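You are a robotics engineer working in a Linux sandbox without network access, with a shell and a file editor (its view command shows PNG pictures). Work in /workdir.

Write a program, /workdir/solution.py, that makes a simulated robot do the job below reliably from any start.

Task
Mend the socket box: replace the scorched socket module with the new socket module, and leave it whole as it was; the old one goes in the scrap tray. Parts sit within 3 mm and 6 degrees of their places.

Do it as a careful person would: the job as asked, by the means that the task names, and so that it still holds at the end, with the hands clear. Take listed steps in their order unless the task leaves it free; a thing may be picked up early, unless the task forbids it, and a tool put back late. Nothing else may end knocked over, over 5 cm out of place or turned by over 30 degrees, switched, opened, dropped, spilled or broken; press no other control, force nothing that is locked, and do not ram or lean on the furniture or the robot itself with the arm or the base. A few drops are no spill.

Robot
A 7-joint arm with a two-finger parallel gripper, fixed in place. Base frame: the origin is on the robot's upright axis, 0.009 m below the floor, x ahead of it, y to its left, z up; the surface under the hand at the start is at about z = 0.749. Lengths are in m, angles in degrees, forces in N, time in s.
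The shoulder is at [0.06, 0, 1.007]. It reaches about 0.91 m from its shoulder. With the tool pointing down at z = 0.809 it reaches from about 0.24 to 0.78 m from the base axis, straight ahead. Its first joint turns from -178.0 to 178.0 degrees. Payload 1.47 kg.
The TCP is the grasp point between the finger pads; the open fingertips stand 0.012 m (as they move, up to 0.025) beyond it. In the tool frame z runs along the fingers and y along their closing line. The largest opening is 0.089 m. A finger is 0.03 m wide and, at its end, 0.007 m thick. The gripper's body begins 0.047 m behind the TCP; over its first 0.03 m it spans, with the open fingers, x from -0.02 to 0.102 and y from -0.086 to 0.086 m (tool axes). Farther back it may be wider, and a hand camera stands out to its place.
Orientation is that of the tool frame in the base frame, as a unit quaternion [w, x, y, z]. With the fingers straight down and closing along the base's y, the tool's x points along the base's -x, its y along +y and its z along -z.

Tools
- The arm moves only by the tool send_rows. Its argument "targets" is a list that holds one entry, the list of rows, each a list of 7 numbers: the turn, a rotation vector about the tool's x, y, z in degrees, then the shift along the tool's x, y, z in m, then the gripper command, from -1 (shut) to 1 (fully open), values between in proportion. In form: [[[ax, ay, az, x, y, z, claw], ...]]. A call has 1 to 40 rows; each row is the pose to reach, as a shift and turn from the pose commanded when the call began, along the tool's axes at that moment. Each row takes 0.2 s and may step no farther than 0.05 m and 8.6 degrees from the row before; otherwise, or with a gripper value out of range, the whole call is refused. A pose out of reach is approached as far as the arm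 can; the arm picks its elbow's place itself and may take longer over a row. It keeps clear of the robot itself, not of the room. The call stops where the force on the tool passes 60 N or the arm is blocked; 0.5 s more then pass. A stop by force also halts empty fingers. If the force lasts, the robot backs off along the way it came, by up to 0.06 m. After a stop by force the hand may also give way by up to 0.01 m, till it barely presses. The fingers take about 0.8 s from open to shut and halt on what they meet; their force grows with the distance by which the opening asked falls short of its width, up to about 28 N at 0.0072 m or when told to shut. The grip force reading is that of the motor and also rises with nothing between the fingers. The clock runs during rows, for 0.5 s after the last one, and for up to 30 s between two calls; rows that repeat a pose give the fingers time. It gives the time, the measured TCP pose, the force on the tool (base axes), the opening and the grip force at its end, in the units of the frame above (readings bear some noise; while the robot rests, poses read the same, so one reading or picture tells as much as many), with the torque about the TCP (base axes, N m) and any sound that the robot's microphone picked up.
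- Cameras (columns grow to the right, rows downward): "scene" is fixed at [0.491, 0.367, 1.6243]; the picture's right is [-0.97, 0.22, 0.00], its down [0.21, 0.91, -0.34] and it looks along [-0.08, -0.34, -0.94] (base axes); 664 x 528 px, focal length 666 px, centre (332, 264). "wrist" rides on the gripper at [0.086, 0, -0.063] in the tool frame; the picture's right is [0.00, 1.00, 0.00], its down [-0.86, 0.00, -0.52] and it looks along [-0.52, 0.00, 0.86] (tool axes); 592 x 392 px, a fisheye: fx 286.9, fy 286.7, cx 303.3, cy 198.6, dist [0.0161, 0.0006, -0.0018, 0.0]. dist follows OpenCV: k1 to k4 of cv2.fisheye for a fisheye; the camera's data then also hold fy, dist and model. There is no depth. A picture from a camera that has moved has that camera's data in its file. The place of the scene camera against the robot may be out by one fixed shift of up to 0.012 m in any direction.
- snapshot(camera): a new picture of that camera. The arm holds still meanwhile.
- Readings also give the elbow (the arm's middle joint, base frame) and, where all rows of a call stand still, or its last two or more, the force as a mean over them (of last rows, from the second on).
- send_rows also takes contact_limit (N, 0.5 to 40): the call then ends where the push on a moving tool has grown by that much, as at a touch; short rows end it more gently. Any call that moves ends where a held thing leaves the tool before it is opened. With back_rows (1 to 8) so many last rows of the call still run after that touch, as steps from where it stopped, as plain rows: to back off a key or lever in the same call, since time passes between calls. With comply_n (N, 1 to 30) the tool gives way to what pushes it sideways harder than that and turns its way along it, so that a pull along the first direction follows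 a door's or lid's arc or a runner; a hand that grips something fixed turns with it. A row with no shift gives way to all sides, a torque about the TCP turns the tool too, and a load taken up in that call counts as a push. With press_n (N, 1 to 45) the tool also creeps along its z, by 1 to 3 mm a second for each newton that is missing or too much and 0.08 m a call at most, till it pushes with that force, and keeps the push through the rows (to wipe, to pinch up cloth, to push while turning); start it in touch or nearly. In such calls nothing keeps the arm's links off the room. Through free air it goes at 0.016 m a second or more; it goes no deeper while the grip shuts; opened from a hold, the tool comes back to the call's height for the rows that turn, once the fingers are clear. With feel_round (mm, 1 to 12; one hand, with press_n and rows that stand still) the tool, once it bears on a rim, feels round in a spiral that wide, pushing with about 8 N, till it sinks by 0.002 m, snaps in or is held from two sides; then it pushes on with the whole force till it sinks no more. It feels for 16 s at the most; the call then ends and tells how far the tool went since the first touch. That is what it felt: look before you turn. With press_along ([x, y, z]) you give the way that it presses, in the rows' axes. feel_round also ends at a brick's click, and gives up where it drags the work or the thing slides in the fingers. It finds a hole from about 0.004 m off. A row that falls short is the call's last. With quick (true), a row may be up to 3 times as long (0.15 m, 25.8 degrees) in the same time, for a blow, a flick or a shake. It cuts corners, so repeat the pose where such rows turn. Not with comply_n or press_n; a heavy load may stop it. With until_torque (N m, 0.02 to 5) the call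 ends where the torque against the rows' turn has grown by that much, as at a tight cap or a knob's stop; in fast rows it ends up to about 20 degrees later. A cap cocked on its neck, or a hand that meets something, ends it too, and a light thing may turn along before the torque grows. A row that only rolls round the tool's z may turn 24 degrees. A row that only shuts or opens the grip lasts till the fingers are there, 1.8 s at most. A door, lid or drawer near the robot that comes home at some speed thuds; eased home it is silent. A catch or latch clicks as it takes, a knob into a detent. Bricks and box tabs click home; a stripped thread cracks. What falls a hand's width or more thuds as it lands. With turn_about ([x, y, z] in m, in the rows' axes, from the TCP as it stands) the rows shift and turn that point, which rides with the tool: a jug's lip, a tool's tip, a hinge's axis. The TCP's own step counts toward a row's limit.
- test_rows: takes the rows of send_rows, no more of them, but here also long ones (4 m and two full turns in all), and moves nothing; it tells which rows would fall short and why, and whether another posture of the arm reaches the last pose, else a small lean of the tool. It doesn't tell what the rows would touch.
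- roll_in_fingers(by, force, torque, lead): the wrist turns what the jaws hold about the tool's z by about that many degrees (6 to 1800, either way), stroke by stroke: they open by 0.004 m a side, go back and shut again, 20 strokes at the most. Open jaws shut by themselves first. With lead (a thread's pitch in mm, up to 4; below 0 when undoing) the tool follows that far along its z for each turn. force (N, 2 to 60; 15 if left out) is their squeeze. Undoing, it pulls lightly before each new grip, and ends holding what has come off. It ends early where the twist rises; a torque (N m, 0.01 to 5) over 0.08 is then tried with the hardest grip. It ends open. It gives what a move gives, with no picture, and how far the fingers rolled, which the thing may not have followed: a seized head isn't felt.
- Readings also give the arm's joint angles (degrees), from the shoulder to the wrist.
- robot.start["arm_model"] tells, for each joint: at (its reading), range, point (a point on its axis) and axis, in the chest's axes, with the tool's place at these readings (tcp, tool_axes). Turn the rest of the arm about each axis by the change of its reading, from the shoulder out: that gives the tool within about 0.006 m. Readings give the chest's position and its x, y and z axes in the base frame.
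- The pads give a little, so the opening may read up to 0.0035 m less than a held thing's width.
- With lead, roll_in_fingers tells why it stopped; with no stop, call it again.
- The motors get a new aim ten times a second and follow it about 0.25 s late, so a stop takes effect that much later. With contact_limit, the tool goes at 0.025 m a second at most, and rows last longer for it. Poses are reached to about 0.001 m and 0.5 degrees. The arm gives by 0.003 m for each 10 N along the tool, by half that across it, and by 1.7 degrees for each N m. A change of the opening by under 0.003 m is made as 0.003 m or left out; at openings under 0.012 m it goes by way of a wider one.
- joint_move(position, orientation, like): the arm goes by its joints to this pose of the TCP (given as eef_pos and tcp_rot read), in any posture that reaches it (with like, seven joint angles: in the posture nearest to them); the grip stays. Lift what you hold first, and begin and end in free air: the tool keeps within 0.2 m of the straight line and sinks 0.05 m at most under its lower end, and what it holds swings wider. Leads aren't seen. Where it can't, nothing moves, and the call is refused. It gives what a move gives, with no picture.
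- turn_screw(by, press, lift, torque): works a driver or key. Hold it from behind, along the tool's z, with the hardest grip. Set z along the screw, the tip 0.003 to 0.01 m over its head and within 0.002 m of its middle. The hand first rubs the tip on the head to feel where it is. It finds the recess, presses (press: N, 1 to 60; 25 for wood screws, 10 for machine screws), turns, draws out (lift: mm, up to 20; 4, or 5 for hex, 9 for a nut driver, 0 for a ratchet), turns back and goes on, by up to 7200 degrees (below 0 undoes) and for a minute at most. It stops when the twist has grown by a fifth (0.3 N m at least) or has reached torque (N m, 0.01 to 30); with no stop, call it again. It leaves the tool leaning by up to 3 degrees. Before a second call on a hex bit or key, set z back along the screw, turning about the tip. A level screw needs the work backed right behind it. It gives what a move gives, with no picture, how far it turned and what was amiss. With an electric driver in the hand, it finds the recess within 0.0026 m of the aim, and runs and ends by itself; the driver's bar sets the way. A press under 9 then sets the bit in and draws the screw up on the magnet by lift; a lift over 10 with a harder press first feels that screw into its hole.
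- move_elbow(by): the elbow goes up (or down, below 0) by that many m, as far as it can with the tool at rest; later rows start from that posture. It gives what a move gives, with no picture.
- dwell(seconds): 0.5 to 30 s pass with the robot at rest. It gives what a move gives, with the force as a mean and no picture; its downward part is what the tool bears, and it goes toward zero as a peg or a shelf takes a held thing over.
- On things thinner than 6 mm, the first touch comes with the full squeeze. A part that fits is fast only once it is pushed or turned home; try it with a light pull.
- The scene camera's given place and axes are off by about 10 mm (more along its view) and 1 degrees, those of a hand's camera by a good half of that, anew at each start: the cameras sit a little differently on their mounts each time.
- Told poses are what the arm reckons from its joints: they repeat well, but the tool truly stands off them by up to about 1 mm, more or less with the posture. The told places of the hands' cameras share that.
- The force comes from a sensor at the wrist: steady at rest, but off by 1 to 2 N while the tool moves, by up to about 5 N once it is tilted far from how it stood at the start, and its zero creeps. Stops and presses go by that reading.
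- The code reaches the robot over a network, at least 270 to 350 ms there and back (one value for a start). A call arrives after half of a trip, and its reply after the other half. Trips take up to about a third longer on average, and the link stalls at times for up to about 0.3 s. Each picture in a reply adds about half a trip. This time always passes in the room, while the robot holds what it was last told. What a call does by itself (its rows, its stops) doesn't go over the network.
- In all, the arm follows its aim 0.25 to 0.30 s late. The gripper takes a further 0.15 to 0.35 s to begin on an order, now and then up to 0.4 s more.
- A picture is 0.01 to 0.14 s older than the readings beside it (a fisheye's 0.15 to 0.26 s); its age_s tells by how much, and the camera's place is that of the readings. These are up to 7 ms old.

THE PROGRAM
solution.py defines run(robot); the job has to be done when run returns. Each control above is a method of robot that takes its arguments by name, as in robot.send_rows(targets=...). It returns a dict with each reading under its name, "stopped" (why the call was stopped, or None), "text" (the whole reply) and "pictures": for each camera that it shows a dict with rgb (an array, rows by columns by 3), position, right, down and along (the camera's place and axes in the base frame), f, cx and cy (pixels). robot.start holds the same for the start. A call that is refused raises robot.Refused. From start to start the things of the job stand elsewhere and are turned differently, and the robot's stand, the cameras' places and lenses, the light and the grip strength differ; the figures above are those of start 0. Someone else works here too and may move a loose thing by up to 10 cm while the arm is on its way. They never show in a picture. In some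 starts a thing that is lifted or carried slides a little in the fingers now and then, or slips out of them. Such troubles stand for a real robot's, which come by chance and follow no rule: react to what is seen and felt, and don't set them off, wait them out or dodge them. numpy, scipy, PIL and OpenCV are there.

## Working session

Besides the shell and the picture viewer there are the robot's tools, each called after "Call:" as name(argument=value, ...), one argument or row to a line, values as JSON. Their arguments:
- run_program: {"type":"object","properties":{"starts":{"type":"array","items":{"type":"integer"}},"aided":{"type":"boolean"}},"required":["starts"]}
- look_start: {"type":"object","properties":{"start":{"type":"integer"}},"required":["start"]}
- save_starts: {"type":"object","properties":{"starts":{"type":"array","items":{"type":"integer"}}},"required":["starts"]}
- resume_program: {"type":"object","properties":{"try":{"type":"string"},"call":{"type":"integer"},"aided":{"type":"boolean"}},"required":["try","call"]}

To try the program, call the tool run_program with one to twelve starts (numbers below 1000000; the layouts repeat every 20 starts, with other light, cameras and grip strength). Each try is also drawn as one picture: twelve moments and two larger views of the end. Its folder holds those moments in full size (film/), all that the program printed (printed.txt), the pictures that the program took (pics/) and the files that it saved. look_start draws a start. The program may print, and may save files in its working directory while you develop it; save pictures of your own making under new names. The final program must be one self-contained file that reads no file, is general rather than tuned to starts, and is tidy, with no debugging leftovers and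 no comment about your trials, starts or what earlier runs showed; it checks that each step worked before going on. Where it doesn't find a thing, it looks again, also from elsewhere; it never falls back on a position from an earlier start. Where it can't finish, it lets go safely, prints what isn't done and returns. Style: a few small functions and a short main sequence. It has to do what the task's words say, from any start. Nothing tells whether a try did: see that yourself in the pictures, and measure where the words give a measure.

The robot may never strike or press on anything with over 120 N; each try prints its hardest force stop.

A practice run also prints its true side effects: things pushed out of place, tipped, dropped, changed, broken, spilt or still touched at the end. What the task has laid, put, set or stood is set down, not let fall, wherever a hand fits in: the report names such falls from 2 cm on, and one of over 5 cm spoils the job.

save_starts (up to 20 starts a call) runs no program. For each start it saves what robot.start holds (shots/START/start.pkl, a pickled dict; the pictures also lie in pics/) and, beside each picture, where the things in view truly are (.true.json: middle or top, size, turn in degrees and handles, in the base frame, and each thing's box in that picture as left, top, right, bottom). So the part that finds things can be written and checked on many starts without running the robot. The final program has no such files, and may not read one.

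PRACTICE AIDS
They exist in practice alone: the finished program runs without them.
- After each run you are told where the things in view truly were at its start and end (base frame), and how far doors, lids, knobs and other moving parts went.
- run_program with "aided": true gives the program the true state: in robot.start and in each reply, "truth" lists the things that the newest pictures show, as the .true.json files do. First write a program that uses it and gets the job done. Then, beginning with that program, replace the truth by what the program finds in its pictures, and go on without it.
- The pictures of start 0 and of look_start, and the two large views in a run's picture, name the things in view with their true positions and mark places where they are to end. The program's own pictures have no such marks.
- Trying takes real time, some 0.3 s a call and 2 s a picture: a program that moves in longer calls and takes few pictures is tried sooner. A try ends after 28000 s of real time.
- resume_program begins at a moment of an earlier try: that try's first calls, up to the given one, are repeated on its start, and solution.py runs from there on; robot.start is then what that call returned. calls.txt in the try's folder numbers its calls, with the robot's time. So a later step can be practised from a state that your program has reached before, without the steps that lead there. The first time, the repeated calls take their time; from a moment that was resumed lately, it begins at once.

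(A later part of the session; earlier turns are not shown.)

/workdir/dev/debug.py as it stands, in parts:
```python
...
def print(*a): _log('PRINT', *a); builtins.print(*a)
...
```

```bash
cd /workdir && cat dev/p1.py; cat dev/debug.py; cat dev/x_cycle.py; cat dev/brief.sh dev/seg.sh dev/cyc.sh
```

```text
"""Replace the scorched module of a socket box with the new one.

Each thing is modelled as a few coloured blocks. It is found by sliding drawings of it over a
picture and placed exactly by fitting its edges. Poses are 4 x 4 matrices in the base frame,
lengths are in m and angles in degrees. The box's origin is the seat of its middle module, with x
toward the lamp; the frame and the modules have their origins there when they are home.
"""
from collections import namedtuple
from contextlib import suppress
from itertools import product

import cv2
import numpy as np
from numpy.linalg import inv, norm
from scipy.optimize import least_squares
from scipy.spatial.transform import Rotation


class Trouble(Exception):
    """A step did not go as planned, but may at another try."""


class Failure(Exception):
    """The job cannot be finished."""


# ---------------------------------------------------------------- poses

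UP = np.array([0.0, 0.0, 1.0])


def rigid(at, rotation):
    m = np.eye(4)
    m[:3, :3], m[:3, 3] = rotation.as_matrix(), at
    return m


def pose(at=(0, 0, 0), yaw=0.0, pitch=0.0, roll=0.0):
    return rigid(at, Rotation.from_euler("ZYX", [yaw, pitch, roll], degrees=True))


def twist(step):
    return rigid(step[:3], Rotation.from_rotvec(step[3:], degrees=True))


def turn_of(m):
    return Rotation.from_matrix(m[:3, :3]).as_rotvec(degrees=True)


def yaw_of(m):
    return np.degrees(np.arctan2(-m[0, 1], m[1, 1]))


def raised(m, height):
    return pose(height * UP) @ m


def apply(m, points):
    return points @ m[:3, :3].T + m[:3, 3]


def unit(v):
    return v / (norm(v, axis=-1, keepdims=True) + 1e-12)


def grid(middle, radius, cell):
    """A level square of points."""
    steps = cell * np.arange(-round(radius / cell), round(radius / cell) + 1)
    return middle + np.stack(np.meshgrid(steps, steps, [0.0]), -1)[:, :, 0]


# ---------------------------------------------------------------- shapes

Solid = namedtuple("Solid", "low high colour axes")
WHITE, DARK, GREY, BLACK = (215, 218, 216), (55, 57, 60), (150, 155, 157), (42, 44, 43)
WOOD, RED, GREEN, TAN = (120, 85, 60), (178, 68, 64), (65, 178, 92), (148, 122, 85)
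BENCH = (120, 147, 120)


def solid(colour, half_x, half_y, bottom, top, x=0, y=0):
    """A block, given in mm."""
    low, high = np.array([[x - half_x, y - half_y, bottom], [x + half_x, y + half_y, top]]) / 1000
    return Solid(low, high, np.array(colour, float), None)


def oval(colour, half_long, half_short, x, y=0, yaw=0):
    """A mark on a module's face."""
    axes = (pose(yaw=yaw)[:3, :2] * [half_long, half_short]).T / 1000
    return solid(colour, half_long, half_long, 17, 17.05, x, y)._replace(axes=axes)


def module(colour, x=0):
    return [solid(DARK, 11.25, 20, -13.5, 0, x), solid(colour, 12.75, 24, 0, 10.5, x),
            solid(colour, 12.75, 21, 10.5, 17, x)]


def walls(colour, half_x, half_y, thick_x, thick_y, bottom, top):
    x, y = half_x - thick_x / 2, half_y - thick_y / 2
    return ([solid(colour, thick_x / 2, half_y, bottom, top, s * x, 0) for s in (-1, 1)]
            + [solid(colour, half_x, thick_y / 2, bottom, top, 0, s * y) for s in (-1, 1)])


SHAPES = {
    "box": [solid(WOOD, 125, 70, -74.2, -30), solid(GREY, 49.5, 26.5, -30, 0),
            *module(WHITE, -26.5)[1:], solid(RED, 9.15, 16.8, 17, 17.2, -26.5),
            *module(WHITE, 26.5)[1:], oval(GREEN, 7.5, 7.5, 26.5)],
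    "tray": [solid(RED, 47.5, 65, 0, 4), *walls(RED, 47.5, 65, 3, 3, 4, 25)],
    "frame": walls(WHITE, 52, 30, 12, 8.5, 11.5, 15) + walls(WHITE, 52, 30, 2.5, 2.5, 0, 11.5),
    "old module": module(TAN) + [oval(DARK, 8.5, 8.5, 1.5, 5)],
    "new module": module(WHITE),
}
SLOTS = [oval(DARK, 3.2, 1, *place) for place in ((6.25, 0, 0), (-3.7, 8, -30), (-3.7, -8, 30))]
FIXTURES = ("box", "tray")
FACES = [pose(), pose(pitch=-90), pose(roll=90), pose(pitch=180), pose(pitch=90), pose(roll=-90)]


def tip_reach(width):
    """How far the fingertips stand beyond the TCP at an opening."""
    return np.sqrt(0.055 ** 2 - (width / 2 - 0.00893) ** 2) - 0.03004


def fingers(width):
    tip = 1000 * tip_reach(width)
    return [solid(BLACK, half, out / 2, tip - 90, tip - back, 0, side * (500 * width + out / 2))
            for side in (-1, 1) for half, out, back in ((15, 8, 0), (16, 14, 15), (17, 40, 33))]


def bounds(shape):
    return np.min([s.low for s in shape], 0), np.max([s.high for s in shape], 0)


def footing(shape, at):
    """The frame under a thing's middle, z along its most upright axis, and its size along that."""
    low, high = bounds(shape)
    face = max(FACES, key=lambda f: (at @ f)[2, 2])
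    size = (high - low) @ np.abs(face[:3, :3])
    return at @ pose((low + high) / 2) @ face @ pose(-size[2] / 2 * UP), size


def stood(shape, turned, spot):
    """The pose of a thing that is turned like this and stands on the spot."""
    return pose(spot - footing(shape, turned)[0][:3, 3]) @ turned


def levelled(shape, at, spot):
    """The pose in which a thing lies flat on the spot, turned as nearly as can be like this."""
    foot = footing(shape, at)[0]
    return pose(spot, yaw_of(foot)) @ inv(foot) @ at


def outline(shape):
    """Points along a shape's edges, and the edges' directions there."""
    marks = []
    for s in shape:
        size = s.high - s.low
        if s.axes is None:
            marks += [(s.low + size * np.insert(corner, axis, part), np.eye(3)[axis])
                      for axis in range(3) for corner in product((0.0, 1.0), repeat=2)
                      for part in np.linspace(0.1, 0.9, min(int(size[axis] / 0.002), 24))]
        else:
            marks += [(s.low + size * [0.5, 0.5, 1] + [r.real, r.imag] @ s.axes, unit([-r.imag, r.real] @ s.axes))
                      for r in np.exp(2j * np.pi * np.arange(20) / 20)]
    return np.array(marks).swapaxes(0, 1)


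def cast(things, origin, rays):
    """What each ray meets first of the (shape, pose) pairs: its distance, colour and steepness."""
    depth, steep = np.full(len(rays), np.inf), np.zeros(len(rays))
    colour = np.tile(np.array(BENCH, float), (len(rays), 1))
    for shape, at in things:
        start, way = apply(inv(at), origin), rays @ at[:3, :3] + 1e-12
        slowness = np.ascontiguousarray(1 / way.T)
        for s in shape:
            a, b = (s.low - start)[:, None] * slowness, (s.high - start)[:, None] * slowness
            near = np.minimum(a, b)
            entry = near.max(0)
            hit = (0 < entry) & (entry < np.maximum(a, b).min(0)) & (entry < depth)
            if s.axes is not None:
                off = start + entry[:, None] * way - (s.low + s.high) / 2
                hit &= norm(off[:, :2] @ inv(s.axes[:, :2]), axis=1) < 1
            depth[hit], colour[hit] = entry[hit], s.colour
            steep[hit] = 1 - np.abs(at[2, near[:, hit].argmax(0)])
    return depth, colour, steep


# ---------------------------------------------------------------- seeing

Edges = namedtuple("Edges", "view points pixels normals share")
RESTING = np.array([0.02, 0.02, 0.001, 0.3, 0.3, 20])   # expected error of a guess, as in twist()
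PROPPED = np.array([0.02, 0.02, 0.015, 10, 10, 20])
PINCHED = np.array([0.003, 0.002, 0.005, 0.3, 2, 1])
MOUNTED = np.array([0.006, 0.006, 0.006, 0.7, 0.7, 0.7])


def tone(rgb):
    """Colours with their hue stressed over their brightness."""
    return np.float32(4 * rgb - 3 * rgb.mean(-1, keepdims=True))


class View:
    """A picture with its camera's lens and place."""

    def __init__(self, picture, mount=np.eye(4)):
        self.rgb = cv2.GaussianBlur(np.float32(picture["rgb"]), (0, 0), 0.6)
        axes = np.column_stack([picture[key] for key in ("right", "down", "along")])
        self.told = rigid(picture["position"], Rotation.from_matrix(axes))
        self.camera = self.told @ mount
        self.eye = self.camera[:3, 3]
        self.focal = np.array([picture["f"], picture.get("fy", picture["f"])])
        self.centre = np.array([picture["cx"], picture["cy"]])
        self.angles = np.linspace(0, 1.5, 1500)
        self.radii = np.tan(self.angles)
        if "dist" in picture:
            self.radii = self.angles * np.polyval([*picture["dist"][::-1], 1], self.angles ** 2)

    def project(self, points, camera=None):
        q = apply(inv(self.camera if camera is None else camera), points)
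        angle = np.arctan2(norm(q[..., :2], axis=-1), q[..., 2])
        radius = np.interp(angle, self.angles, self.radii)[..., None]
        return unit(q[..., :2]) * radius * self.focal + self.centre

    def colours(self, pixels):
        return cv2.remap(self.rgb, np.float32(pixels), None, cv2.INTER_CUBIC, None, cv2.BORDER_REPLICATE)

    def shows(self, things, points):
        """Which points are in the picture and not hidden."""
        pixels, rays = self.project(points), points - self.eye
        inside = ((pixels > 8) & (pixels + 8 < self.rgb.shape[1::-1])).all(1)
        inside &= unit(rays) @ self.camera[:3, 2] > 0.55
        return inside & (cast(things, self.eye, unit(rays))[0] > norm(rays, axis=1) - 0.0001)

    def draw(self, things, points, shade):
        """The colours to expect toward these points if upright faces lose this share of light."""
        _, colour, steep = cast(things, self.eye, unit(points.reshape(-1, 3) - self.eye))
        return (colour * (1 - shade * steep[:, None])).reshape(points.shape)

    def edges(self, shape, at, others, reach):
        """Seek each visible edge point within so many pixels of where it is expected."""
        things, (points, ways) = others + [(shape, at)], outline(shape)
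        seen = self.shows(things, apply(at, points))
        points, world = points[seen], apply(at, points[seen])
        sight = world - self.eye
        aside = 0.0025 * norm(sight, axis=1)[:, None] * unit(np.cross(sight, ways[seen] @ at[:3, :3].T))
        contrasts = np.array([self.draw(things, world + aside, shade) - self.draw(things, world - aside, shade)
                              for shade in (0.1, 0.7)])
        sharp = norm(contrasts, axis=2).max(0) > 80
        if sharp.sum() < 20:
            return Edges(self, points[:0], np.zeros((0, 2)), np.zeros((0, 2)), 0.0)
        pixels = self.project(world[sharp])
        normals = unit(self.project((world + aside)[sharp]) - pixels)
        offsets, found = self.steps(pixels, normals, unit(contrasts[:, sharp]), reach)
        pixels += offsets[:, None] * normals
        return Edges(self, points[sharp][found], pixels[found], normals[found], found.mean())

    def steps(self, pixels, normals, contrasts, reach):
        """Where along each normal the colour steps as expected, and whether it does at all."""
        offsets = np.arange(-reach - 1, reach + 1.1, 0.5)
        lines = pixels[:, None] + offsets[:, None] * normals[:, None]
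        along = normals[:, None, ::-1] * [1, -1]
        strips = np.mean([self.colours(lines + side * along) for side in (-1, 0, 1)], 0)
        slope = np.einsum("nsc,knc->kns", strips[:, 2:] - strips[:, :-2], contrasts).max(0)
        before, here, after, offsets = slope[:, :-2], slope[:, 1:-1], slope[:, 2:], offsets[2:-2]
        merit = here * ((here >= before) & (here > after)) * np.exp(-0.5 * (offsets / reach) ** 2)
        exact = offsets + 0.25 * (before - after) / np.minimum(before - 2 * here + after, -1e-6)
        return exact[np.arange(len(merit)), merit.argmax(1)], merit.max(1) > 6


def adjust(sightings, place, unknowns, spread):
    """The unknowns for which place(view, unknowns) -> (thing, camera) best explains the edges."""
    def misses(x):
        result = [x]
        for e in sightings:
            at, camera = place(e.view, x)
            off = ((e.view.project(apply(at, e.points), camera) - e.pixels) * e.normals).sum(1)
            result.append(np.sign(off) * np.sqrt(np.log1p((off / spread) ** 2) * 60 * spread / max(len(off), 1)))
        return np.concatenate(result)
    return least_squares(misses, unknowns, method="lm", xtol=1e-3, ftol=1e-4).x


def fit(view, shape, guess, others, play):
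    """Refine a guessed pose by the picture's edges. Gives how well it then fits, and the pose."""
    foot, size = footing(shape, guess)
    pivot = foot @ pose(size[2] * UP)
    rest = inv(pivot) @ guess

    def place(view, x):
        return pivot @ twist(x * play) @ rest, view.camera
    x, at = np.zeros(6), guess
    for reach in np.geomspace(np.clip(1.3 / norm(pivot[:3, 3] - view.eye), 5, 10), 2, 5):
        x = adjust([view.edges(shape, at, others, reach)], place, x, reach / 4)
        at = place(view, x)[0]
    return likeness(view, shape, at, others) * view.edges(shape, at, others, 1).share, at


def concord(picture, drawings):
    """How well each drawing agrees with each window of a picture in pattern and contrast, up to 1."""
    size = drawings[0].shape[:2]
    means = [cv2.blur(p, size[::-1], anchor=(0, 0)) for p in (picture, picture ** 2)]
    spread = (means[1] - means[0] ** 2).sum(2)[:picture.shape[0] - size[0] + 1, :picture.shape[1] - size[1] + 1]
    return np.array([2 * cv2.matchTemplate(picture, d, cv2.TM_CCOEFF) / np.prod(size)
                     / (spread + d.var((0, 1)).sum() + 1) for d in drawings])


def likeness(view, shape, at, others):
    """The correlation between what picture and drawing add to the other things, on level faces."""
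    low, high = bounds(shape)
    points = apply(at, np.random.default_rng(0).uniform(low - 0.012, high + 0.012, (2000, 3)))
    _, drawn, steep = cast(others + [(shape, at)], view.eye, unit(points - view.eye))
    use = view.shows(others, points) & (steep < 0.5)
    if use.sum() < 200:
        return 0.0
    without = view.draw(others, points[use], 0)
    added = [tone(c - without) for c in (view.colours(view.project(points[None, use]))[0], drawn[use])]
    return float(np.vdot(*(unit((c - c.mean(0)).ravel()) for c in added)))


def match(view, shape, faces, floor, spot, radius):
    """Slide drawings of a thing that stands on a floor over the picture; gives poses, best first."""
    low, high = bounds(shape)
    half = 0.55 * norm(high - low)
    cell, middle = min(half / 18, 0.005), spot + 0.7 * (high - low)[2] * UP
    picture = tone(view.colours(view.project(grid(middle, radius + half, cell))))
    patch, ground, hits = grid(middle, half, cell), ([solid(floor, 900, 900, -1, 0)], pose(spot)), []
    for face in faces:
        poses = [stood(shape, pose(yaw=yaw) @ face, spot) for yaw in range(0, 360, 12)]
        scores = concord(picture, [tone(view.draw([ground, (shape, at)], patch, 0.45)) for at in poses])
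        best, mid = scores.max(0), scores.shape[1] // 2
        for i, j in np.argwhere((best == cv2.dilate(best, np.ones((19, 19)))) & (best > 0.3)):
            shift = pose(((j - mid) * cell, (i - mid) * cell, 0))
            hits.append((best[i, j], shift @ poses[scores[:, i, j].argmax()]))
    return [at for _, at in sorted(hits, key=lambda hit: -hit[0])]


# ======== development recorder ========
import io, pickle, builtins, time, traceback
_LOG, _SHOTS, _W, _N = io.StringIO(), [], [], [0]
def _log(*a): builtins.print(*a, file=_LOG)
def print(*a): _log('PRINT', *a); builtins.print(*a)
def _p(m): return '%s y%.1f tilt%.1f' % (np.round(m[:3, 3] * 1000, 1).tolist(), yaw_of(m), np.degrees(np.arccos(np.clip(m[2, 2], -1, 1))))
def _d(m): return '%s %s' % (np.round(m[:3, 3] * 1000, 2).tolist(), np.round(turn_of(m), 2).tolist())
class _Rec:
    def __init__(s, r): s.r, s.start, s.Refused, s.t = r, r.start, r.Refused, 0
    def __getattr__(s, n):
        def f(**k):
            _N[0] += 1
            rep = getattr(s.r, n)(**k); w = _W[0]
            if n == 'snapshot':
                _SHOTS.append(dict(rep['pictures'][k['camera']], tool=View(rep['pictures'][k['camera']]).told @ w.camera_to_tool, bench=w.bench, width=w.arm.width, at=dict(w.at), mount=w.mount, seated=dict(w.seated), held=w.held, hold=w.hold, clutter=w.clutter, call=_N[0], truth={t['name']: t for t in rep.get('truth') or []}))
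                _log('  #%d shot %d' % (_N[0], len(_SHOTS) - 1))
            elif n == 'test_rows':
                if 'would fall short' in rep: _log('  #%d SHORT' % _N[0], rep['text'][:200])
            else:
                s.t = rep['clock']
                extra = [(a, b) for a, b in rep.items() if a == 'heard' or 'out of reach' in a]
                _log('  #%d t%.0f' % (_N[0], s.t), {a: b for a, b in k.items() if a in ('press_n', 'contact_limit')} or '', rep['eef_pos'], 'F', rep['wrist_force'], 'M', rep['moment'], 'w', rep['width'], 'g', rep['grip_force'], (rep['stopped'] or '').replace('the force on the tool changed by as much as was asked', 'touch').replace('the force on the tool passed its limit', 'LIMIT')[:70].split(';')[0], extra or '', 'elbow %.2f' % rep['elbow'][2], n if n != 'send_rows' else '', np.round(rep['joint angles']).astype(int).tolist())
            return rep
        return f
def _wrap(owner, name, after=None, before=None):
    d = globals() if owner is None else None
    f = d[name] if d else getattr(owner, name)
    def g(*a, **k):
        if before: _log(before(*a, **k))
        r = f(*a, **k)
        if after: _log(after(r, *a, **k))
        return r
    if d: d[name] = g
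    else: setattr(owner, name, g)
_FITS = []
_fit = fit
def fit(*a):
    r = _fit(*a); _FITS.append(r[0] - 0.1 * (a[4] is PROPPED)); return r
def _fits():
    r = 'best %.2f of %d first %s' % (max(_FITS + [0]), len(_FITS), np.round(_FITS[:4], 2).tolist()); _FITS.clear(); return r
_wrap(Work, '__init__', lambda r, w, *a: _W.append(w) or '')
_wrap(Work, 'locate', lambda r, w, v, n, *x: 'LOCATE %s %s %s %s' % (n, r, _fits(), _p(w.at[n]) if r else ''))
_wrap(Work, 'sight_held', lambda r, w, h: 'SIGHT %s in box %s | change of hold %s' % (w.held, _d(inv(w.at['box']) @ w.arm.tool @ w.hold), _d(inv(h) @ w.hold)))
_wrap(Arm, 'feel', lambda r, a, g, *x: '    feel %s %s' % (r, np.round(((a.tool - g) @ [0, 0, 0.023, 1])[:3] * 1000, 2).tolist()))
_wrap(None, 'calibrate', lambda r, w, *a: 'CALIB %s mount %s' % (_p(w.at['box']), _d(w.mount)))
_wrap(None, 'pick', before=lambda w, n, m: 'PICK %s cost %.1f lean %.0f turn %.0f w %.3f -> %s %s' % (n, m.cost, lean_of(m.tool), wrist_turn(m.tool), m.width, m.place, _p(inv(w.at['box']) @ m.target)))
_wrap(None, 'insert', before=lambda w, n: 'INSERT ' + n)
_wrap(None, 'set_down', before=lambda w, n, m: 'SETDOWN ' + n)
_wrap(None, 'press', lambda r, w, n: 'PRESSED %s %s %.1f' % (n, r, 1000 * w.seated[n]), lambda w, n: 'PRESS ' + n)
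_wrap(Work, 'seat', lambda r, w, n: 'SEAT %s %.1f %s' % (n, 1000 * w.seated[n], w.arm.heard))
_run = run
def run(robot):
    t = time.process_time()
    try:
        _run(_Rec(robot))
    except Exception:
        _log(traceback.format_exc()); raise
    finally:
        _log('CPU %.0f' % (time.process_time() - t))
        pickle.dump(_SHOTS, open('shots.pkl', 'wb')); open('log.txt', 'w').write(_LOG.getvalue())
_rng = np.random.default_rng(1)
_OFF = [np.zeros(3)]
_sight = Work.sight_held
def _biased(self, h):
    _sight(self, h); self.hold = self.hold @ pose(_OFF[0])
Work.sight_held = _biased
def cycle(work, name):
    move = min((m for m in moves(work, name, "box") if m.place == "box"), key=lambda m: m.cost)
    pick(work, name, move)
    work.arm.heard = ""
    insert(work, name)
def cycles(work, name, n):
    for k in range(n):
        _OFF[0] = np.array([*_rng.uniform(-0.0013, 0.0013, 2), 0]) * (k % 2)
        _log("STRAT", name, np.round(_OFF[0][:2] * 1000, 1))
        try:
            cycle(work, name); press(work, name)
            if not work.arm.snapped(): raise Trouble("no snap")
        except Trouble as e:
            _log("TROUBLE", e); _OFF[0] = np.zeros(3)
            bring(work, name, "bench"); install(work, name)
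    _OFF[0] = np.zeros(3)
def _run(robot):
    work = Work(robot)
    persist(work, spot_box); persist(work, measure_box); persist(work, survey)
    bring(work, "frame", "bench"); scrap(work, "old module"); install(work, "new module")
    cycles(work, "new module", 10)
    install(work, "frame")
    cycles(work, "frame", 8)
for r in "$@"; do echo "== $r"; grep -v '^ \|^CALIB\|^$\|^SETTLE True\|^SETDOWN\|^PRESS \|^INSERT' runs/$r/log.txt | awk 'BEGIN{p=0} /LOCATE tray/{p=1} p' | grep -v 'LOCATE box True best 0.[5-9]' | sed 's/ first \[[^]]*\]//; s/change of hold/dh/; s/new module/new/; s/old module/old/; s/ True best//' | cut -c1-170; grep -c "SHORT" runs/$r/log.txt; done
# seg.sh run startpattern endpattern [nth]
awk -v a="$2" -v b="$3" -v n="${4:-1}" '$0~a{c++; if(c==n)p=1} p{print} p&&$0~b{exit}' runs/$1/log.txt | sed 's/elbow.*//; s/ first \[[^]]*\]//; s/contact_limit/lim/; s/change of hold/dh/' | cut -c1-190
for r in "$@"; do echo "== $r"; awk '/^STRAT/{$1=""; off=$0} /^TROUBLE|^PRINT|Error/{print} /^INSERT/{p=1; s=""; r=0; e=""} p==1&&/feel True/{s=s" touch "$NF-2} p==1&&/press_n.: 3}/{r++} /^SEAT/{seat=($2=="new"?$4:$3); p=2} p==2&&/feel True/{t=$NF-3} p==2&&/snap/{match($0,/press_n.: [0-9]+/); e=substr($0,RSTART+10,RLENGTH-10)} /LIMIT/{match($0,/LIMIT at [0-9]+/); e=e" "substr($0,RSTART,RLENGTH)} /^LOCATE box/{b=$0; sub(/.*\] \[/,"[",b); sub(/ tilt.*/,"",b)} /^PRESSED/{print off, s, "rubs", r, "seat", seat, "top", t, "snap", e, "end", $NF, b; p=0; off=""}' runs/$r/log.txt; done
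```

```bash
cd /workdir && sh dev/seg.sh 035_start14 "^PICK frame" "^SETDOWN" 1; echo ......; awk '/^STRAT frame/{p=1} p' runs/035_start14/log.txt | sed 's/elbow.*//; s/ first \[[^]]*\]//; s/contact_limit/lim/' | cut -c1-200 | head -120
```

```text
PICK frame cost 2.5 lean 0 turn 267 w 0.060 -> bench [-180.0, -165.0, -74.2] y0.0 tilt0.0
  #25 t52  [0.4523, 0.3946, 0.9998] F [0.2, 0.1, 0.0] M [-0.02, 0.02, 0.0] w 0.072 g 0.1   
  #27 t55  [0.4275, 0.4219, 0.9045] F [0.3, 0.2, 0.1] M [-0.04, 0.02, 0.0] w 0.072 g 0.0   
  #29 t57  [0.5083, 0.5002, 0.9051] F [-0.1, 0.0, 0.3] M [0.0, -0.03, -0.01] w 0.072 g 0.1   
  #31 t59  [0.5071, 0.5009, 0.8848] F [-0.5, 0.2, 0.0] M [-0.01, -0.06, 0.01] w 0.072 g 0.1   
  #32 shot 6
LOCATE box True best 0.72 of 1 [507.8, 500.4, 821.7] y-45.3 tilt0.0
  #34 t61  [0.5076, 0.5003, 0.8763] F [0.1, 0.2, 0.2] M [-0.03, 0.01, 0.0] w 0.072 g 0.1   
  #35 t64 {'lim': 4.0} [0.5074, 0.5006, 0.8439] F [0.2, 0.2, 0.0] M [-0.04, 0.02, 0.0] w 0.072 g 0.0   
    feel False [-0.49, 0.23, -0.52]
  #36 t66  [0.5075, 0.5004, 0.8445] F [0.1, 0.2, 0.2] M [-0.01, 0.01, 0.0] w 0.0601 g 21.6   
  #37 t69 {'press_n': 7.0} [0.5079, 0.5004, 0.8726] F [-0.1, 0.1, 0.1] M [-0.03, -0.02, 0.0] w 0.0601 g 21.9  [('heard', 'pop')] 
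  #39 t71  [0.5071, 0.5005, 0.8845] F [-0.2, 0.1, -0.4] M [-0.03, -0.04, -0.01] w 0.0601 g 21.4   
SETDOWN frame
......
STRAT frame [ 0. -0.]
PICK frame cost 0.7 lean 0 turn 86 w 0.060 -> box [0.0, 0.0, -0.0] y-0.0 tilt0.0
  #841 t1263  [0.5002, 0.4944, 0.9039] F [0.2, 0.4, -0.6] M [-0.06, 0.03, -0.02] w 0.072 g 0.0   
  #843 t1265  [0.4267, 0.4217, 0.9042] F [0.2, 0.1, -0.6] M [-0.03, 0.05, -0.02] w 0.072 g 0.1   
  #845 t1269  [0.4267, 0.4222, 0.9044] F [0.1, 0.2, -0.3] M [-0.03, 0.02, -0.02] w 0.072 g 0.0   
  #847 t1271  [0.5009, 0.495, 0.9045] F [0.1, 0.5, -0.4] M [-0.07, 0.02, -0.01] w 0.072 g 0.0   
  #849 t1273  [0.5005, 0.495, 0.885] F [0.1, 0.4, -0.5] M [-0.06, 0.02, -0.01] w 0.072 g 0.0   
  #850 shot 62
LOCATE box True best 0.72 of 1 [501.3, 495.2, 820.6] y-45.3 tilt0.2
  #852 t1275  [0.5009, 0.4953, 0.8767] F [0.1, 0.1, -0.6] M [-0.02, 0.01, -0.02] w 0.072 g 0.1   
  #853 t1278 {'lim': 4.0} [0.5015, 0.4955, 0.8446] F [0.0, 0.1, -0.3] M [-0.03, 0.01, -0.01] w 0.072 g 0.0   
    feel False [0.17, 0.3, -0.07]
  #854 t1280  [0.5015, 0.4953, 0.8448] F [0.1, 0.4, -0.3] M [-0.06, 0.04, -0.01] w 0.0601 g 21.6   
  #855 t1283 {'press_n': 7.0} [0.5022, 0.4946, 0.846] F [-0.2, 0.4, -6.5] M [-0.27, -0.14, 0.01] w 0.0601 g 22.0   
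  #856 t1286 {'press_n': 7.25} [0.5013, 0.4947, 0.8463] F [-0.4, 0.3, -9.5] M [0.04, -0.12, 0.02] w 0.0601 g 21.7   
  #857 t1289 {'press_n': 7.5} [0.5021, 0.4952, 0.8474] F [-0.5, 1.4, -6.4] M [-0.28, -0.12, -0.02] w 0.0601 g 21.6   
  #858 t1292 {'press_n': 7.75} [0.5013, 0.4951, 0.8487] F [0.1, 0.1, -10.4] M [0.04, 0.06, -0.01] w 0.0601 g 21.8   
  #859 t1294 {'press_n': 8.0} [0.501, 0.4952, 0.8491] F [-0.5, 0.6, -8.0] M [-0.18, -0.18, 0.01] w 0.0601 g 22.3   
  #860 t1297 {'press_n': 8.25} [0.5018, 0.495, 0.8501] F [0.5, 0.1, -10.1] M [0.05, -0.04, -0.03] w 0.0601 g 21.7   
  #861 t1300 {'press_n': 8.5} [0.5014, 0.4956, 0.8507] F [-0.9, 1.1, -7.2] M [-0.36, -0.1, -0.02] w 0.0601 g 21.8   
  #862 t1303 {'press_n': 8.75} [0.5015, 0.4945, 0.8521] F [-0.3, 0.3, -11.3] M [-0.05, -0.04, -0.01] w 0.0601 g 21.8   
  #863 t1306 {'press_n': 9.0} [0.5011, 0.4956, 0.8521] F [0.0, 0.5, -9.1] M [-0.28, -0.03, -0.07] w 0.0601 g 22.0   
  #864 t1309 {'press_n': 9.25} [0.5018, 0.4948, 0.8543] F [0.5, 0.5, -11.3] M [-0.05, 0.1, -0.02] w 0.0601 g 21.6   
  #865 t1312 {'press_n': 9.5} [0.5007, 0.4952, 0.8549] F [0.2, 0.6, -9.5] M [-0.17, -0.08, -0.01] w 0.0601 g 21.6   
  #866 t1315 {'press_n': 9.75} [0.5014, 0.4945, 0.857] F [0.1, 0.0, -10.9] M [0.01, 0.01, -0.02] w 0.0601 g 21.3   
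  #867 t1317 {'press_n': 10.0} [0.5055, 0.4978, 0.8719] F [-0.7, 0.2, -1.7] M [-0.01, -0.05, -0.01] w 0.0436 g 1.6 stopped in row 6: the held thing left the tool  
  #868 t1318  [0.5058, 0.4965, 0.8708] F [0.0, 0.2, -0.5] M [-0.02, 0.01, -0.01] w 0.0 g 18.0   
  #869 t1320  [0.5058, 0.4965, 0.8708] F [0.1, 0.2, -0.4] M [-0.01, 0.02, -0.01] w 0.014 g 0.1   
  #871 t1321  [0.5063, 0.4964, 0.9105] F [-0.2, 0.5, -1.0] M [-0.08, -0.01, -0.02] w 0.014 g 0.0   
  #872 t1324  [0.5062, 0.4962, 0.9105] F [0.1, 0.1, -0.5] M [-0.02, 0.03, -0.02] w 0.0888 g 0.1   
  #873 shot 63
LOCATE frame False best 0.09 of 20 
  #875 t1329  [0.5056, 0.4957, 0.9304] F [0.0, 0.3, -0.5] M [-0.04, 0.02, -0.02] w 0.0888 g 0.2   
  #877 t1331  [0.4281, 0.4198, 0.9305] F [-0.3, 0.1, -0.4] M [-0.02, -0.02, -0.02] w 0.0888 g 0.0   
  #879 t1334  [0.4283, 0.42, 0.9999] F [-0.2, 0.1, -0.5] M [-0.02, -0.01, -0.03] w 0.0888 g 0.0   
  #881 t1336  [0.4714, 0.4616, 0.9995] F [-0.1, 0.5, -0.9] M [-0.03, -0.03, -0.07] w 0.0888 g 0.0   
  #882 shot 64
LOCATE frame True best 0.57 of 20 [504.9, 498.5, 823.9] y-45.2 tilt2.2
TROUBLE a part slipped in the fingers
PICK frame cost 5.3 lean 32 turn 271 w 0.060 -> bench [-180.0, -165.0, -74.2] y-0.0 tilt0.2
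  #884 t1343  [0.4288, 0.4197, 0.9994] F [0.6, 0.3, -0.4] M [-0.02, 0.09, -0.03] w 0.072 g 0.0   
  #886 t1347  [0.459, 0.3856, 0.9104] F [0.3, 0.1, -0.6] M [-0.02, 0.07, -0.02] w 0.072 g 0.0   
  #888 t1349  [0.5455, 0.4577, 0.9097] F [-0.6, 0.8, -0.3] M [-0.07, -0.02, -0.01] w 0.072 g 0.1   
  #890 t1350  [0.545, 0.4574, 0.8904] F [0.2, 0.9, -0.9] M [-0.05, 0.08, 0.04] w 0.072 g 0.0   
  #891 shot 65
LOCATE frame True best 0.63 of 4 [505.0, 497.7, 821.7] y-45.2 tilt2.0
  #893 t1353  [0.5457, 0.4574, 0.881] F [0.2, 0.7, -0.5] M [-0.04, 0.06, 0.04] w 0.072 g 0.0   
  #894 t1356 {'lim': 4.0} [0.5455, 0.4569, 0.8491] F [0.0, 0.9, -0.8] M [-0.06, 0.05, 0.04] w 0.072 g 0.1   
    feel False [0.26, 0.01, 0.35]
  #895 t1358  [0.5455, 0.457, 0.8496] F [-0.2, 0.9, 2.1] M [-0.08, 0.05, 0.04] w 0.0601 g 21.9   
  #896 t1360 {'lim': 6} [0.5451, 0.4567, 0.8496] F [0.5, 0.1, -0.7] M [0.0, 0.14, 0.06] w 0.0601 g 22.3 stopped in row 3: touch  
    feel True [-0.1, -0.18, -7.16]
  #897 t1363 {'press_n': 7.0} [0.5461, 0.4562, 0.8523] F [0.4, 0.3, -8.6] M [-0.09, -0.09, 0.02] w 0.0601 g 21.7   
  #898 t1366 {'press_n': 7.25} [0.5453, 0.4573, 0.8695] F [-0.3, 1.0, -1.4] M [-0.04, 0.05, 0.04] w 0.0472 g 1.2 stopped in row 10: the held thing left the tool  
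  #899 t1367  [0.5467, 0.4571, 0.8703] F [0.1, 0.8, -0.5] M [-0.06, 0.06, 0.04] w 0.0 g 18.1   
  #900 t1368  [0.5467, 0.4571, 0.8703] F [0.2, 0.8, -0.7] M [-0.05, 0.09, 0.04] w 0.014 g 0.0   
  #902 t1370  [0.5472, 0.4572, 0.9107] F [-0.1, 0.8, -0.9] M [-0.05, 0.05, 0.02] w 0.014 g 0.0   
  #903 t1372  [0.5471, 0.4572, 0.9107] F [0.0, 0.8, -0.5] M [-0.07, 0.04, 0.03] w 0.0884 g 0.1   
  #904 shot 66
LOCATE frame False best 0.45 of 16 
  #906 t1377  [0.5469, 0.458, 0.9311] F [0.0, 0.9, -0.9] M [-0.05, 0.06, 0.03] w 0.0884 g 0.0   
  #908 t1379  [0.4607, 0.3843, 0.9314] F [-0.2, 0.4, -0.5] M [-0.07, -0.03, -0.03] w 0.0884 g 0.0   
  #910 t1383  [0.4288, 0.4204, 1.0002] F [0.0, 0.3, -0.7] M [-0.05, 0.01, -0.02] w 0.0884 g 0.1   
  #912 t1385  [0.4704, 0.4621, 0.9993] F [-0.9, -0.2, -1.4] M [0.08, -0.15, -0.08] w 0.0884 g 0.1   
  #913 shot 67
LOCATE frame False best 0.50 of 18 
  #915 t1392  [0.4566, 0.2582, 1.0001] F [0.0, 0.2, -0.9] M [0.01, -0.04, -0.05] w 0.0884 g 0.0   
  #916 shot 68
LOCATE frame False best 0.36 of 22 
  #918 t1399  [0.6062, 0.409, 0.9996] F [0.2, 0.6, -0.6] M [-0.05, -0.01, -0.07] w 0.0884 g 0.0   
  #919 shot 69
LOCATE frame False best 0.47 of 26 
  #921 t1407  [0.4179, 0.5996, 0.9994] F [0.1, 0.3, -1.0] M [0.03, -0.01, -0.05] w 0.0884 g 0.0   
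  #922 shot 70
LOCATE frame False best 0.24 of 16 
  #924 t1413  [0.2652, 0.4528, 0.9998] F [-0.1, 0.6, -0.7] M [-0.02, -0.03, -0.06] w 0.0884 g 0.1   
  #925 shot 71
LOCATE frame False best 0.35 of 18 
  #927 t1420  [0.3244, 0.3179, 0.9998] F [-0.1, 0.3, -0.7] M [-0.02, -0.02, -0.06] w 0.0884 g 0.2   
  #928 shot 72
LOCATE frame False best 0.13 of 16 
  #930 t1426  [0.4668, 0.4603, 1.0005] F [0.1, 0.4, -0.5] M [0.0, 0.01, -0.05] w 0.0884 g 0.1   
  #931 shot 73
LOCATE frame True best 0.50 of 16 [509.2, 496.7, 824.7] y-45.0 tilt1.2
PRINT Setback: a part slipped in the fingers.
PICK frame cost 5.4 lean 31 turn 272 w 0.060 -> bench [-180.0, -165.0, -74.2] y-0.0 tilt0.2
  #933 t1432  [0.4263, 0.4213, 1.001] F [0.3, 0.4, 0.1] M [-0.05, 0.06, -0.02] w 0.0724 g 0.1   
  #935 t1435  [0.4614, 0.3838, 0.9124] F [0.1, 0.2, -0.4] M [-0.03, 0.05, -0.01] w 0.0724 g 0.1   
  #937 t1438  [0.5493, 0.456, 0.9125] F [0.3, 0.7, -0.9] M [-0.04, 0.1, 0.03] w 0.0724 g 0.1   
  #939 t1439  [0.5491, 0.4562, 0.893] F [0.1, 0.6, -0.6] M [-0.04, 0.07, 0.02] w 0.0724 g 0.0   
  #940 shot 74
LOCATE frame True best 0.55 of 12 [509.1, 495.9, 821.9] y-45.0 tilt1.1
  #942 t1443  [0.5495, 0.4553, 0.8822] F [-0.2, 0.7, -0.8] M [-0.03, 0.04, 0.01] w 0.0724 g 0.1   
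  #943 t1446 {'lim': 4.0} [0.5492, 0.4554, 0.8502] F [0.2, 0.8, -0.6] M [-0.06, 0.08, 0.04] w 0.0724 g 0.0   
    feel False [0.26, -0.01, 0.09]
  #944 t1448  [0.5491, 0.4553, 0.8503] F [-0.1, 0.5, -0.6] M [-0.03, 0.04, 0.01] w 0.0601 g 21.9   
  #945 t1450 {'lim': 6} [0.5488, 0.4553, 0.8503] F [0.1, 0.3, -0.6] M [-0.04, 0.06, 0.02] w 0.0601 g 21.5 stopped in row 3: touch  
    feel True [-0.13, -0.17, -7.84]
  #946 t1453 {'press_n': 7.0} [0.5488, 0.4551, 0.8523] F [0.2, 0.1, -8.5] M [-0.12, -0.08, 0.08] w 0.0601 g 21.3   
  #947 t1456 {'press_n': 7.25} [0.5487, 0.4556, 0.8547] F [1.3, 1.2, -4.5] M [-0.28, 0.24, 0.0] w 0.0601 g 21.3   
  #948 t1458 {'press_n': 7.5} [0.5492, 0.4556, 0.8572] F [-0.2, 0.4, -8.0] M [-0.09, 0.04, 0.11] w 0.0601 g 20.4   
  #949 t1460 {'press_n': 7.75} [0.5488, 0.457, 0.8647] F [-1.0, -2.3, 3.9] M [-0.15, 0.24, 0.07] w 0.036 g 2.8 stopped in row 4: the held thing left the tool  
  #950 t1461  [0.5487, 0.4558, 0.8629] F [0.1, 0.7, -0.5] M [-0.05, 0.06, 0.01] w 0.0 g 17.4   
  #951 t1463  [0.549, 0.4557, 0.8632] F [1.1, 0.7, 0.1] M [-0.04, 0.09, 0.04] w 0.0137 g 0.1   
  #953 t1465  [0.5494, 0.4549, 0.9015] F [0.2, 0.7, -1.0] M [-0.03, 0.09, 0.02] w 0.014 g 0.1   
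  #954 t1467  [0.5492, 0.4551, 0.9018] F [0.0, 0.5, -0.3] M [-0.03, 0.04, 0.0] w 0.0888 g 0.1   
  #955 shot 75
LOCATE frame False best 0.38 of 12 
  #957 t1471  [0.5493, 0.4547, 0.9223] F [0.1, 0.5, -0.4] M [-0.02, 0.06, 0.01] w 0.0888 g 0.1   
  #959 t1473  [0.462, 0.3827, 0.9223] F [0.4, 0.2, -0.5] M [-0.03, 0.08, -0.02] w 0.0888 g 0.1   
  #961 t1477  [0.4292, 0.4191, 0.9999] F [0.1, -0.1, -0.7] M [0.02, 0.05, -0.02] w 0.0888 g 0.0   
  #963 t1479  [0.4744, 0.4629, 0.9993] F [0.0, 0.1, -0.6] M [0.02, 0.0, -0.04] w 0.0888 g 0.0   
  #964 shot 76
LOCATE frame False best 0.39 of 16 
  #966 t1485  [0.4575, 0.2581, 1.0001] F [-0.4, -0.2, -0.4] M [0.05, -0.05, -0.04] w 0.0888 g 0.0   
  #967 shot 77
LOCATE frame False best 0.30 of 22 
  #969 t1492  [0.606, 0.4093, 0.9993] F [0.0, 0.6, -0.1] M [-0.04, -0.02, -0.06] w 0.0888 g 0.1   
  #970 shot 78
LOCATE frame False best 0.60 of 28 
```

```bash
cd /workdir && cat > dev/rocks.py <<'E'
import sys,re,glob
for d in sorted(glob.glob('runs/%s*'%sys.argv[1])):
    try: L=open(d+'/log.txt').read().split('\n')
    except Exception: continue
    out=[];cur=None
    for l in L:
        if l.startswith('PICK'):
            if cur and cur[1]: out.append(cur)
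            cur=[l.split()[1][0]+('/'+re.search(r'turn (\d+)',l).group(1) if 'turn' in l and 'frame' in l else ''),0,'']
        elif l.startswith(('INSERT','SETDOWN','PRESS')):
            if cur and cur[1]: out.append(cur)
            cur=None
        elif cur and 'press_n' in l:
            cur[1]+=1
            if 'pop' in l: cur[2]+='p%d'%cur[1]
            if 'left the' in l: cur[2]+='SLIP'
    print(d[5:],' '.join('%s:%d%s'%tuple(c) for c in out))
E
python3 dev/rocks.py 0
```

```text
013_start0 
013_start1 
013_start11 
013_start12 
013_start2 
013_start3 
013_start4 
013_start9 
015_start0 
015_start4 f/97:1p1 o:4p3
016_start0 
016_start11 
016_start2 
017_start0 f/265:1p1 o:4p4
018_start11 f/268:1p1 o:4p4
018_start2 f/103:1p1 o:3p3
018_start9 f/99:1p1 o:4p3
020_start1 f/264:1p1 o:4p3 f/263:1 f/263:1
020_start3 f/88:1p1 o:4p3
020_start5 f/92:1p1 o:2p1
020_start6 f/117:1p1 o:2p1
020_start7 f/103:1p1 o:2p2
020_start8 f/262:1p1 o:3p3 f/262:1 f/263:1
022_start1 f/264:1p1 o:4p3 f/264:1 f/264:1
022_start10 
022_start12 f/92:1p1 o:2p1
022_start8 f/262:1p1 o:3p3 f/262:1 f/262:1
023_start1 f/265:1p1 o:4p3
023_start10 f/97:1p1 o:3p3
026_start1 f/264:1p1 o:4p3 n:5p5 n:4p4 n:5p5 n:4p4 n:4p4 n:5p5 n:5p5 n:4p4 n:5p4 n:4p4
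028_start1 f/265:1p1 o:4p3 n:4p4 n:4p4 n:4p4 n:4p4 n:4p4 n:5p5 n:4p4 n:4p4 n:4p4 n:6p6 n:4p4 n:5p5
029_start1 f/265:1p1 o:4p3
030_start0 f/266:1p1 o:4p4 n:4p3 n:4p3 n:4p3 n:4p4 n:4p3 n:4p3 n:4p3 n:4p3 n:4p3 n:4p4 n:4p3 n:4p3 n:4p3 n:4p3 n:4p3 n:4p3 n:3p3 n:3p3 n:4p3 n:3p3
030_start11 f/267:1p1 o:4p3 n:4p3 n:1 n:1 n:1 n:1 n:1 n:1 n:4p3 n:4p3 n:4p3 n:1 n:4p3 n:4p3 n:4p4 n:4p3 n:4p3 n:4p4 n:4p4 n:4p4 n:4p3
030_start2 f/102:1p1 o:3p3 n:4p3 n:7p7 n:4p3 n:4p4 n:5p5 n:4p4 n:5p4 n:4p4 n:4p4 n:4p4 n:4p4 n:4p4 n:4p4 n:5p5 n:5p4 n:7p7 n:4p3 n:4p4 n:4p4 n:4p4
030_start9 f/99:1p1 o:4p3 n:2 n:1 n:2 n:1 n:1 n:4p3 n:4p3 n:4p3 n:4p3 n:4p3 n:4p3 n:4p3 n:4p3 n:1 n:4p3 n:4p3 n:4p4 n:4p3 n:4p3 n:4p3
033_start11 f/267:1p1 o:4p3 n:4p3 n:4p3 n:1 n:4p3 n:4p4 n:4p3 n:4p4 n:4p4 n:4p3 n:4p3 n:4p3 f/87:1p1 f/267:1p1 f/267:1p1 f/87:1p1 f/267:1p1 f/87:1p1 f/267:1p1 f/87:1p1
033_start9 f/99:1p1 o:4p3
035_start11 f/267:1p1 o:4p3 n:4p4 n:4p4 n:4p3 n:4p4 n:4p3 n:4p3 n:4p3 n:4p3 n:4p3 n:4p4 f/266:1p1 f/86:1p1 f/87:1p1 f/86:1p1 f/267:1p1 f/267:1p1 f/87:1p1 f/267:1p1
035_start13 f/103:1p1 o:3p3 n:3p3 n:3p3 n:4p3 n:4p4 n:4p3 n:4p4 n:3p3 n:3p3 n:3p3 n:3p3 f/104:1p1 f/104:1p1 f/104:1p1 f/284:1p1 f/105:1p1 f/104:1p1 f/105:1p1 f/104:1p1
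035_start14 f/267:1p1 o:4p3 n:4p3 n:4p3 n:4p3 n:4p4 n:4p3 n:4p3 n:4p4 n:4p3 n:4p3 n:4p3 f/86:13SLIP f/271:2SLIP f/272:4SLIP f/77:15SLIP
035_start9 f/99:2 o:4p3 n:4p3 n:4p3 n:4p3 n:4p3 n:4p3 n:4p3 n:4p3 n:4p3 n:4p3 n:4p3 f/100:1p1 f/280:1p1 f/100:1p1 f/100:1p1 f/100:1p1 f/280:1p1 f/100:1p1 f/100:1p1
```

```bash
cd /workdir && sh dev/seg.sh 035_start14 "^INSERT frame" "^PRESSED" 1; sh dev/seg.sh 035_start9 "^PICK frame" "^SETDOWN" 1; cat dev/crop.py; cat dev/pick.py; ls runs/035_start14
```

```text
INSERT frame
  #805 t1212  [0.2647, 0.5124, 0.8712] F [0.1, 0.2, -0.6] M [-0.03, 0.01, -0.01] w 0.0601 g 21.5   
  #807 t1215  [0.5011, 0.4951, 0.8821] F [0.2, 0.3, -0.5] M [-0.05, 0.02, -0.02] w 0.0601 g 21.6   
  #808 shot 59
LOCATE box True best 0.65 of 3 [500.8, 495.2, 820.8] y-45.4 tilt0.1
SIGHT frame in box [-0.13, 0.09, 38.37] [-0.17, 0.38, 0.04] | dh [-0.3, -0.05, -0.11] [0.07, 0.13, -0.02]
  #809 t1218 {'lim': 4.0} [0.5019, 0.4955, 0.8535] F [0.5, -0.1, -0.6] M [0.01, 0.08, -0.01] w 0.0601 g 22.2   
    feel False [0.78, 0.34, -1.01]
  #810 shot 60
LOCATE box True best 0.56 of 5 [501.0, 495.1, 821.2] y-45.5 tilt0.2
SIGHT frame in box [0.38, 1.05, 9.24] [-0.28, -0.68, -0.26] | dh [0.33, 0.4, -0.71] [-0.1, -0.48, -0.39]
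  #811 t1221 {'lim': 4.0} [0.4998, 0.4952, 0.8536] F [0.2, 0.2, -0.7] M [-0.04, 0.03, -0.02] w 0.0601 g 22.0   
    feel False [-0.97, 0.16, 0.04]
  #812 t1223 {'lim': 3} [0.5003, 0.4953, 0.8495] F [0.2, 0.2, 0.4] M [-0.04, 0.0, 0.0] w 0.0601 g 21.1 stopped in row 7: touch  
    feel True [-0.43, 0.24, 6.94]
  #813 t1224 {'press_n': 3} [0.4999, 0.4951, 0.8494] F [0.2, 0.4, 2.2] M [-0.11, -0.07, -0.01] w 0.0601 g 22.1   
  #814 t1226 {'press_n': 3} [0.5008, 0.4948, 0.8494] F [0.0, 1.0, 1.9] M [-0.07, -0.1, 0.02] w 0.0601 g 21.5   
  #815 t1227 {'press_n': 3} [0.5014, 0.4943, 0.8464] F [0.3, 1.1, -0.7] M [-0.03, 0.01, -0.02] w 0.0601 g 21.9   
  #816 t1228  [0.5013, 0.4943, 0.8467] F [0.0, 0.3, -0.5] M [-0.05, 0.02, -0.01] w 0.0744 g 0.0   
  #818 t1230  [0.5013, 0.4938, 0.887] F [0.2, 0.1, -0.4] M [-0.02, 0.04, -0.02] w 0.0744 g 0.1   
SEAT frame 1.8 
PRESS frame
  #820 t1232  [0.5016, 0.4938, 0.9066] F [0.2, -0.1, -0.7] M [0.02, 0.03, -0.01] w 0.0888 g 0.1   
  #822 t1234  [0.4276, 0.4209, 0.9065] F [0.3, -0.1, -0.5] M [0.02, 0.06, -0.01] w 0.0888 g 0.1   
  #824 t1238  [0.4262, 0.4222, 0.9075] F [0.1, 0.1, -0.4] M [-0.02, 0.02, -0.02] w 0.0888 g 0.1   
  #826 t1240  [0.5013, 0.4949, 0.907] F [-0.1, 0.2, -0.4] M [-0.02, -0.02, -0.01] w 0.0888 g 0.0   
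  #828 t1242  [0.5015, 0.4952, 0.8888] F [0.0, 0.1, -0.3] M [-0.01, 0.0, -0.02] w 0.0888 g 0.1   
  #829 shot 61
LOCATE box True best 0.65 of 1 [500.6, 495.1, 820.7] y-45.3 tilt0.1
  #830 t1244 {'lim': 4.0} [0.5006, 0.4955, 0.8752] F [0.1, 0.2, -0.4] M [-0.02, 0.01, -0.02] w 0.0888 g 0.0   
    feel False [0.04, 0.4, -0.49]
  #831 t1247 {'lim': 4.0} [0.5005, 0.4947, 0.85] F [-0.1, 0.1, 0.2] M [-0.03, -0.01, -0.01] w 0.0888 g 0.1 stopped in row 11: touch  
    feel True [-0.06, -0.4, 5.31]
  #832 t1249 {'press_n': 10} [0.5008, 0.4953, 0.8496] F [-0.6, -0.1, 9.2] M [-0.1, 0.05, -0.03] w 0.0892 g 0.1   
  #833 t1251 {'press_n': 16} [0.5007, 0.4956, 0.8493] F [-0.5, -0.6, 15.8] M [-0.06, 0.04, -0.02] w 0.0892 g 0.5   
  #834 t1253 {'press_n': 22} [0.5006, 0.4954, 0.8483] F [-0.7, -1.2, 21.3] M [-0.18, 0.08, 0.0] w 0.0892 g 0.4  [('heard', 'snap')] 
  #835 t1256 {'press_n': 15.0} [0.5005, 0.4956, 0.8484] F [1.1, 1.4, 14.8] M [-0.04, -0.02, 0.0] w 0.0892 g 0.5   
  #836 t1258 {'press_n': 8.0} [0.5005, 0.4954, 0.8486] F [1.3, 1.6, 8.6] M [0.06, -0.01, -0.02] w 0.0892 g 0.2   
  #837 t1260 {'press_n': 1.0} [0.499, 0.4938, 0.849] F [-0.5, -0.3, 1.7] M [-0.02, -0.02, -0.05] w 0.0888 g 0.3   
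  #839 t1261  [0.5003, 0.4947, 0.8864] F [0.4, 0.1, -0.5] M [-0.02, 0.07, -0.02] w 0.0888 g 0.0   
PRESSED frame None 1.3
PICK frame cost 3.5 lean -0 turn 99 w 0.060 -> bench [-60.0, -165.0, -74.2] y0.0 tilt0.1
  #32 t71  [0.554, -0.228, 1.0001] F [0.1, -0.2, -0.1] M [0.05, 0.03, 0.0] w 0.0719 g 0.1   
  #34 t74  [0.5859, -0.1216, 0.8979] F [-0.2, -0.3, 0.1] M [0.04, -0.03, 0.01] w 0.0719 g 0.1   
  #36 t75  [0.5858, -0.1211, 0.8794] F [0.0, -0.1, 0.0] M [0.01, 0.01, 0.0] w 0.0719 g 0.0   
  #37 shot 8
LOCATE box True best 0.74 of 1 [584.8, -121.2, 816.2] y-94.4 tilt0.1
  #39 t77  [0.5846, -0.1208, 0.8705] F [0.0, 0.0, 0.2] M [0.0, 0.01, 0.01] w 0.0719 g 0.0   
  #40 t80 {'lim': 4.0} [0.5844, -0.1217, 0.8387] F [-0.2, -0.2, 0.1] M [0.03, -0.04, 0.0] w 0.0719 g 0.0   
    feel False [-0.28, -0.44, -0.22]
  #41 t83  [0.5847, -0.1217, 0.8391] F [-0.1, 0.0, 0.1] M [0.0, -0.02, 0.01] w 0.0601 g 28.1  [('heard', 'pop')] 
  #42 t86 {'press_n': 7.0} [0.5854, -0.121, 0.8558] F [-0.3, 0.0, -0.3] M [0.01, -0.05, 0.0] w 0.0601 g 28.0   
  #43 t88 {'press_n': 7.25} [0.5848, -0.122, 0.8868] F [0.1, -0.3, -0.4] M [0.04, 0.01, 0.01] w 0.0601 g 27.4   
  #45 t90  [0.5847, -0.1207, 0.8792] F [0.1, -0.4, 0.0] M [0.06, 0.02, 0.0] w 0.0601 g 28.1   
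SETDOWN frame
import sys,pickle,cv2,numpy as np
# crop.py cols scale x0,y0,x1,y1 run:idx ...
cols,sc=int(sys.argv[1]),float(sys.argv[2]); x0,y0,x1,y1=map(int,sys.argv[3].split(',')); ims=[]
for a in sys.argv[4:]:
    r,ii=a.split(':'); S=pickle.load(open(f'runs/{r}/shots.pkl','rb'))
    for i in ii.split(','):
        im=cv2.resize(np.ascontiguousarray(S[int(i)]['rgb'][y0:y1,x0:x1,::-1]),None,fx=sc,fy=sc,interpolation=cv2.INTER_CUBIC)
        cv2.putText(im,f'{i}',(5,18),0,0.6,(0,255,255),1); ims.append(im)
while len(ims)%cols: ims.append(ims[0]*0)
cv2.imwrite('v/a.png',np.vstack([np.hstack(ims[i:i+cols]) for i in range(0,len(ims),cols)]))
import sys,pickle,cv2,numpy as np
# pick.py cols scale run:idx ...
cols,sc=int(sys.argv[1]),float(sys.argv[2]); ims=[]
for a in sys.argv[3:]:
    r,ii=a.split(':'); S=pickle.load(open(f'runs/{r}/shots.pkl','rb'))
    for i in ii.split(','):
        im=cv2.resize(np.ascontiguousarray(S[int(i)]['rgb'][...,::-1]),(int(592*sc),int(392*sc)),interpolation=cv2.INTER_CUBIC)
        cv2.putText(im,f'{r}:{i}',(5,18),0,0.6,(0,255,255),1); ims.append(im)
while len(ims)%cols: ims.append(ims[0]*0)
cv2.imwrite('v/a.png',np.vstack([np.hstack(ims[i:i+cols]) for i in range(0,len(ims),cols)]))
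calls.txt
film
film.png
log.txt
pics
printed.txt
shots.pkl
solution.py
```

```bash
cd /workdir && python3 dev/pick.py 2 1.2 035_start14:61,62,63,64
```

```text
(no output)
```

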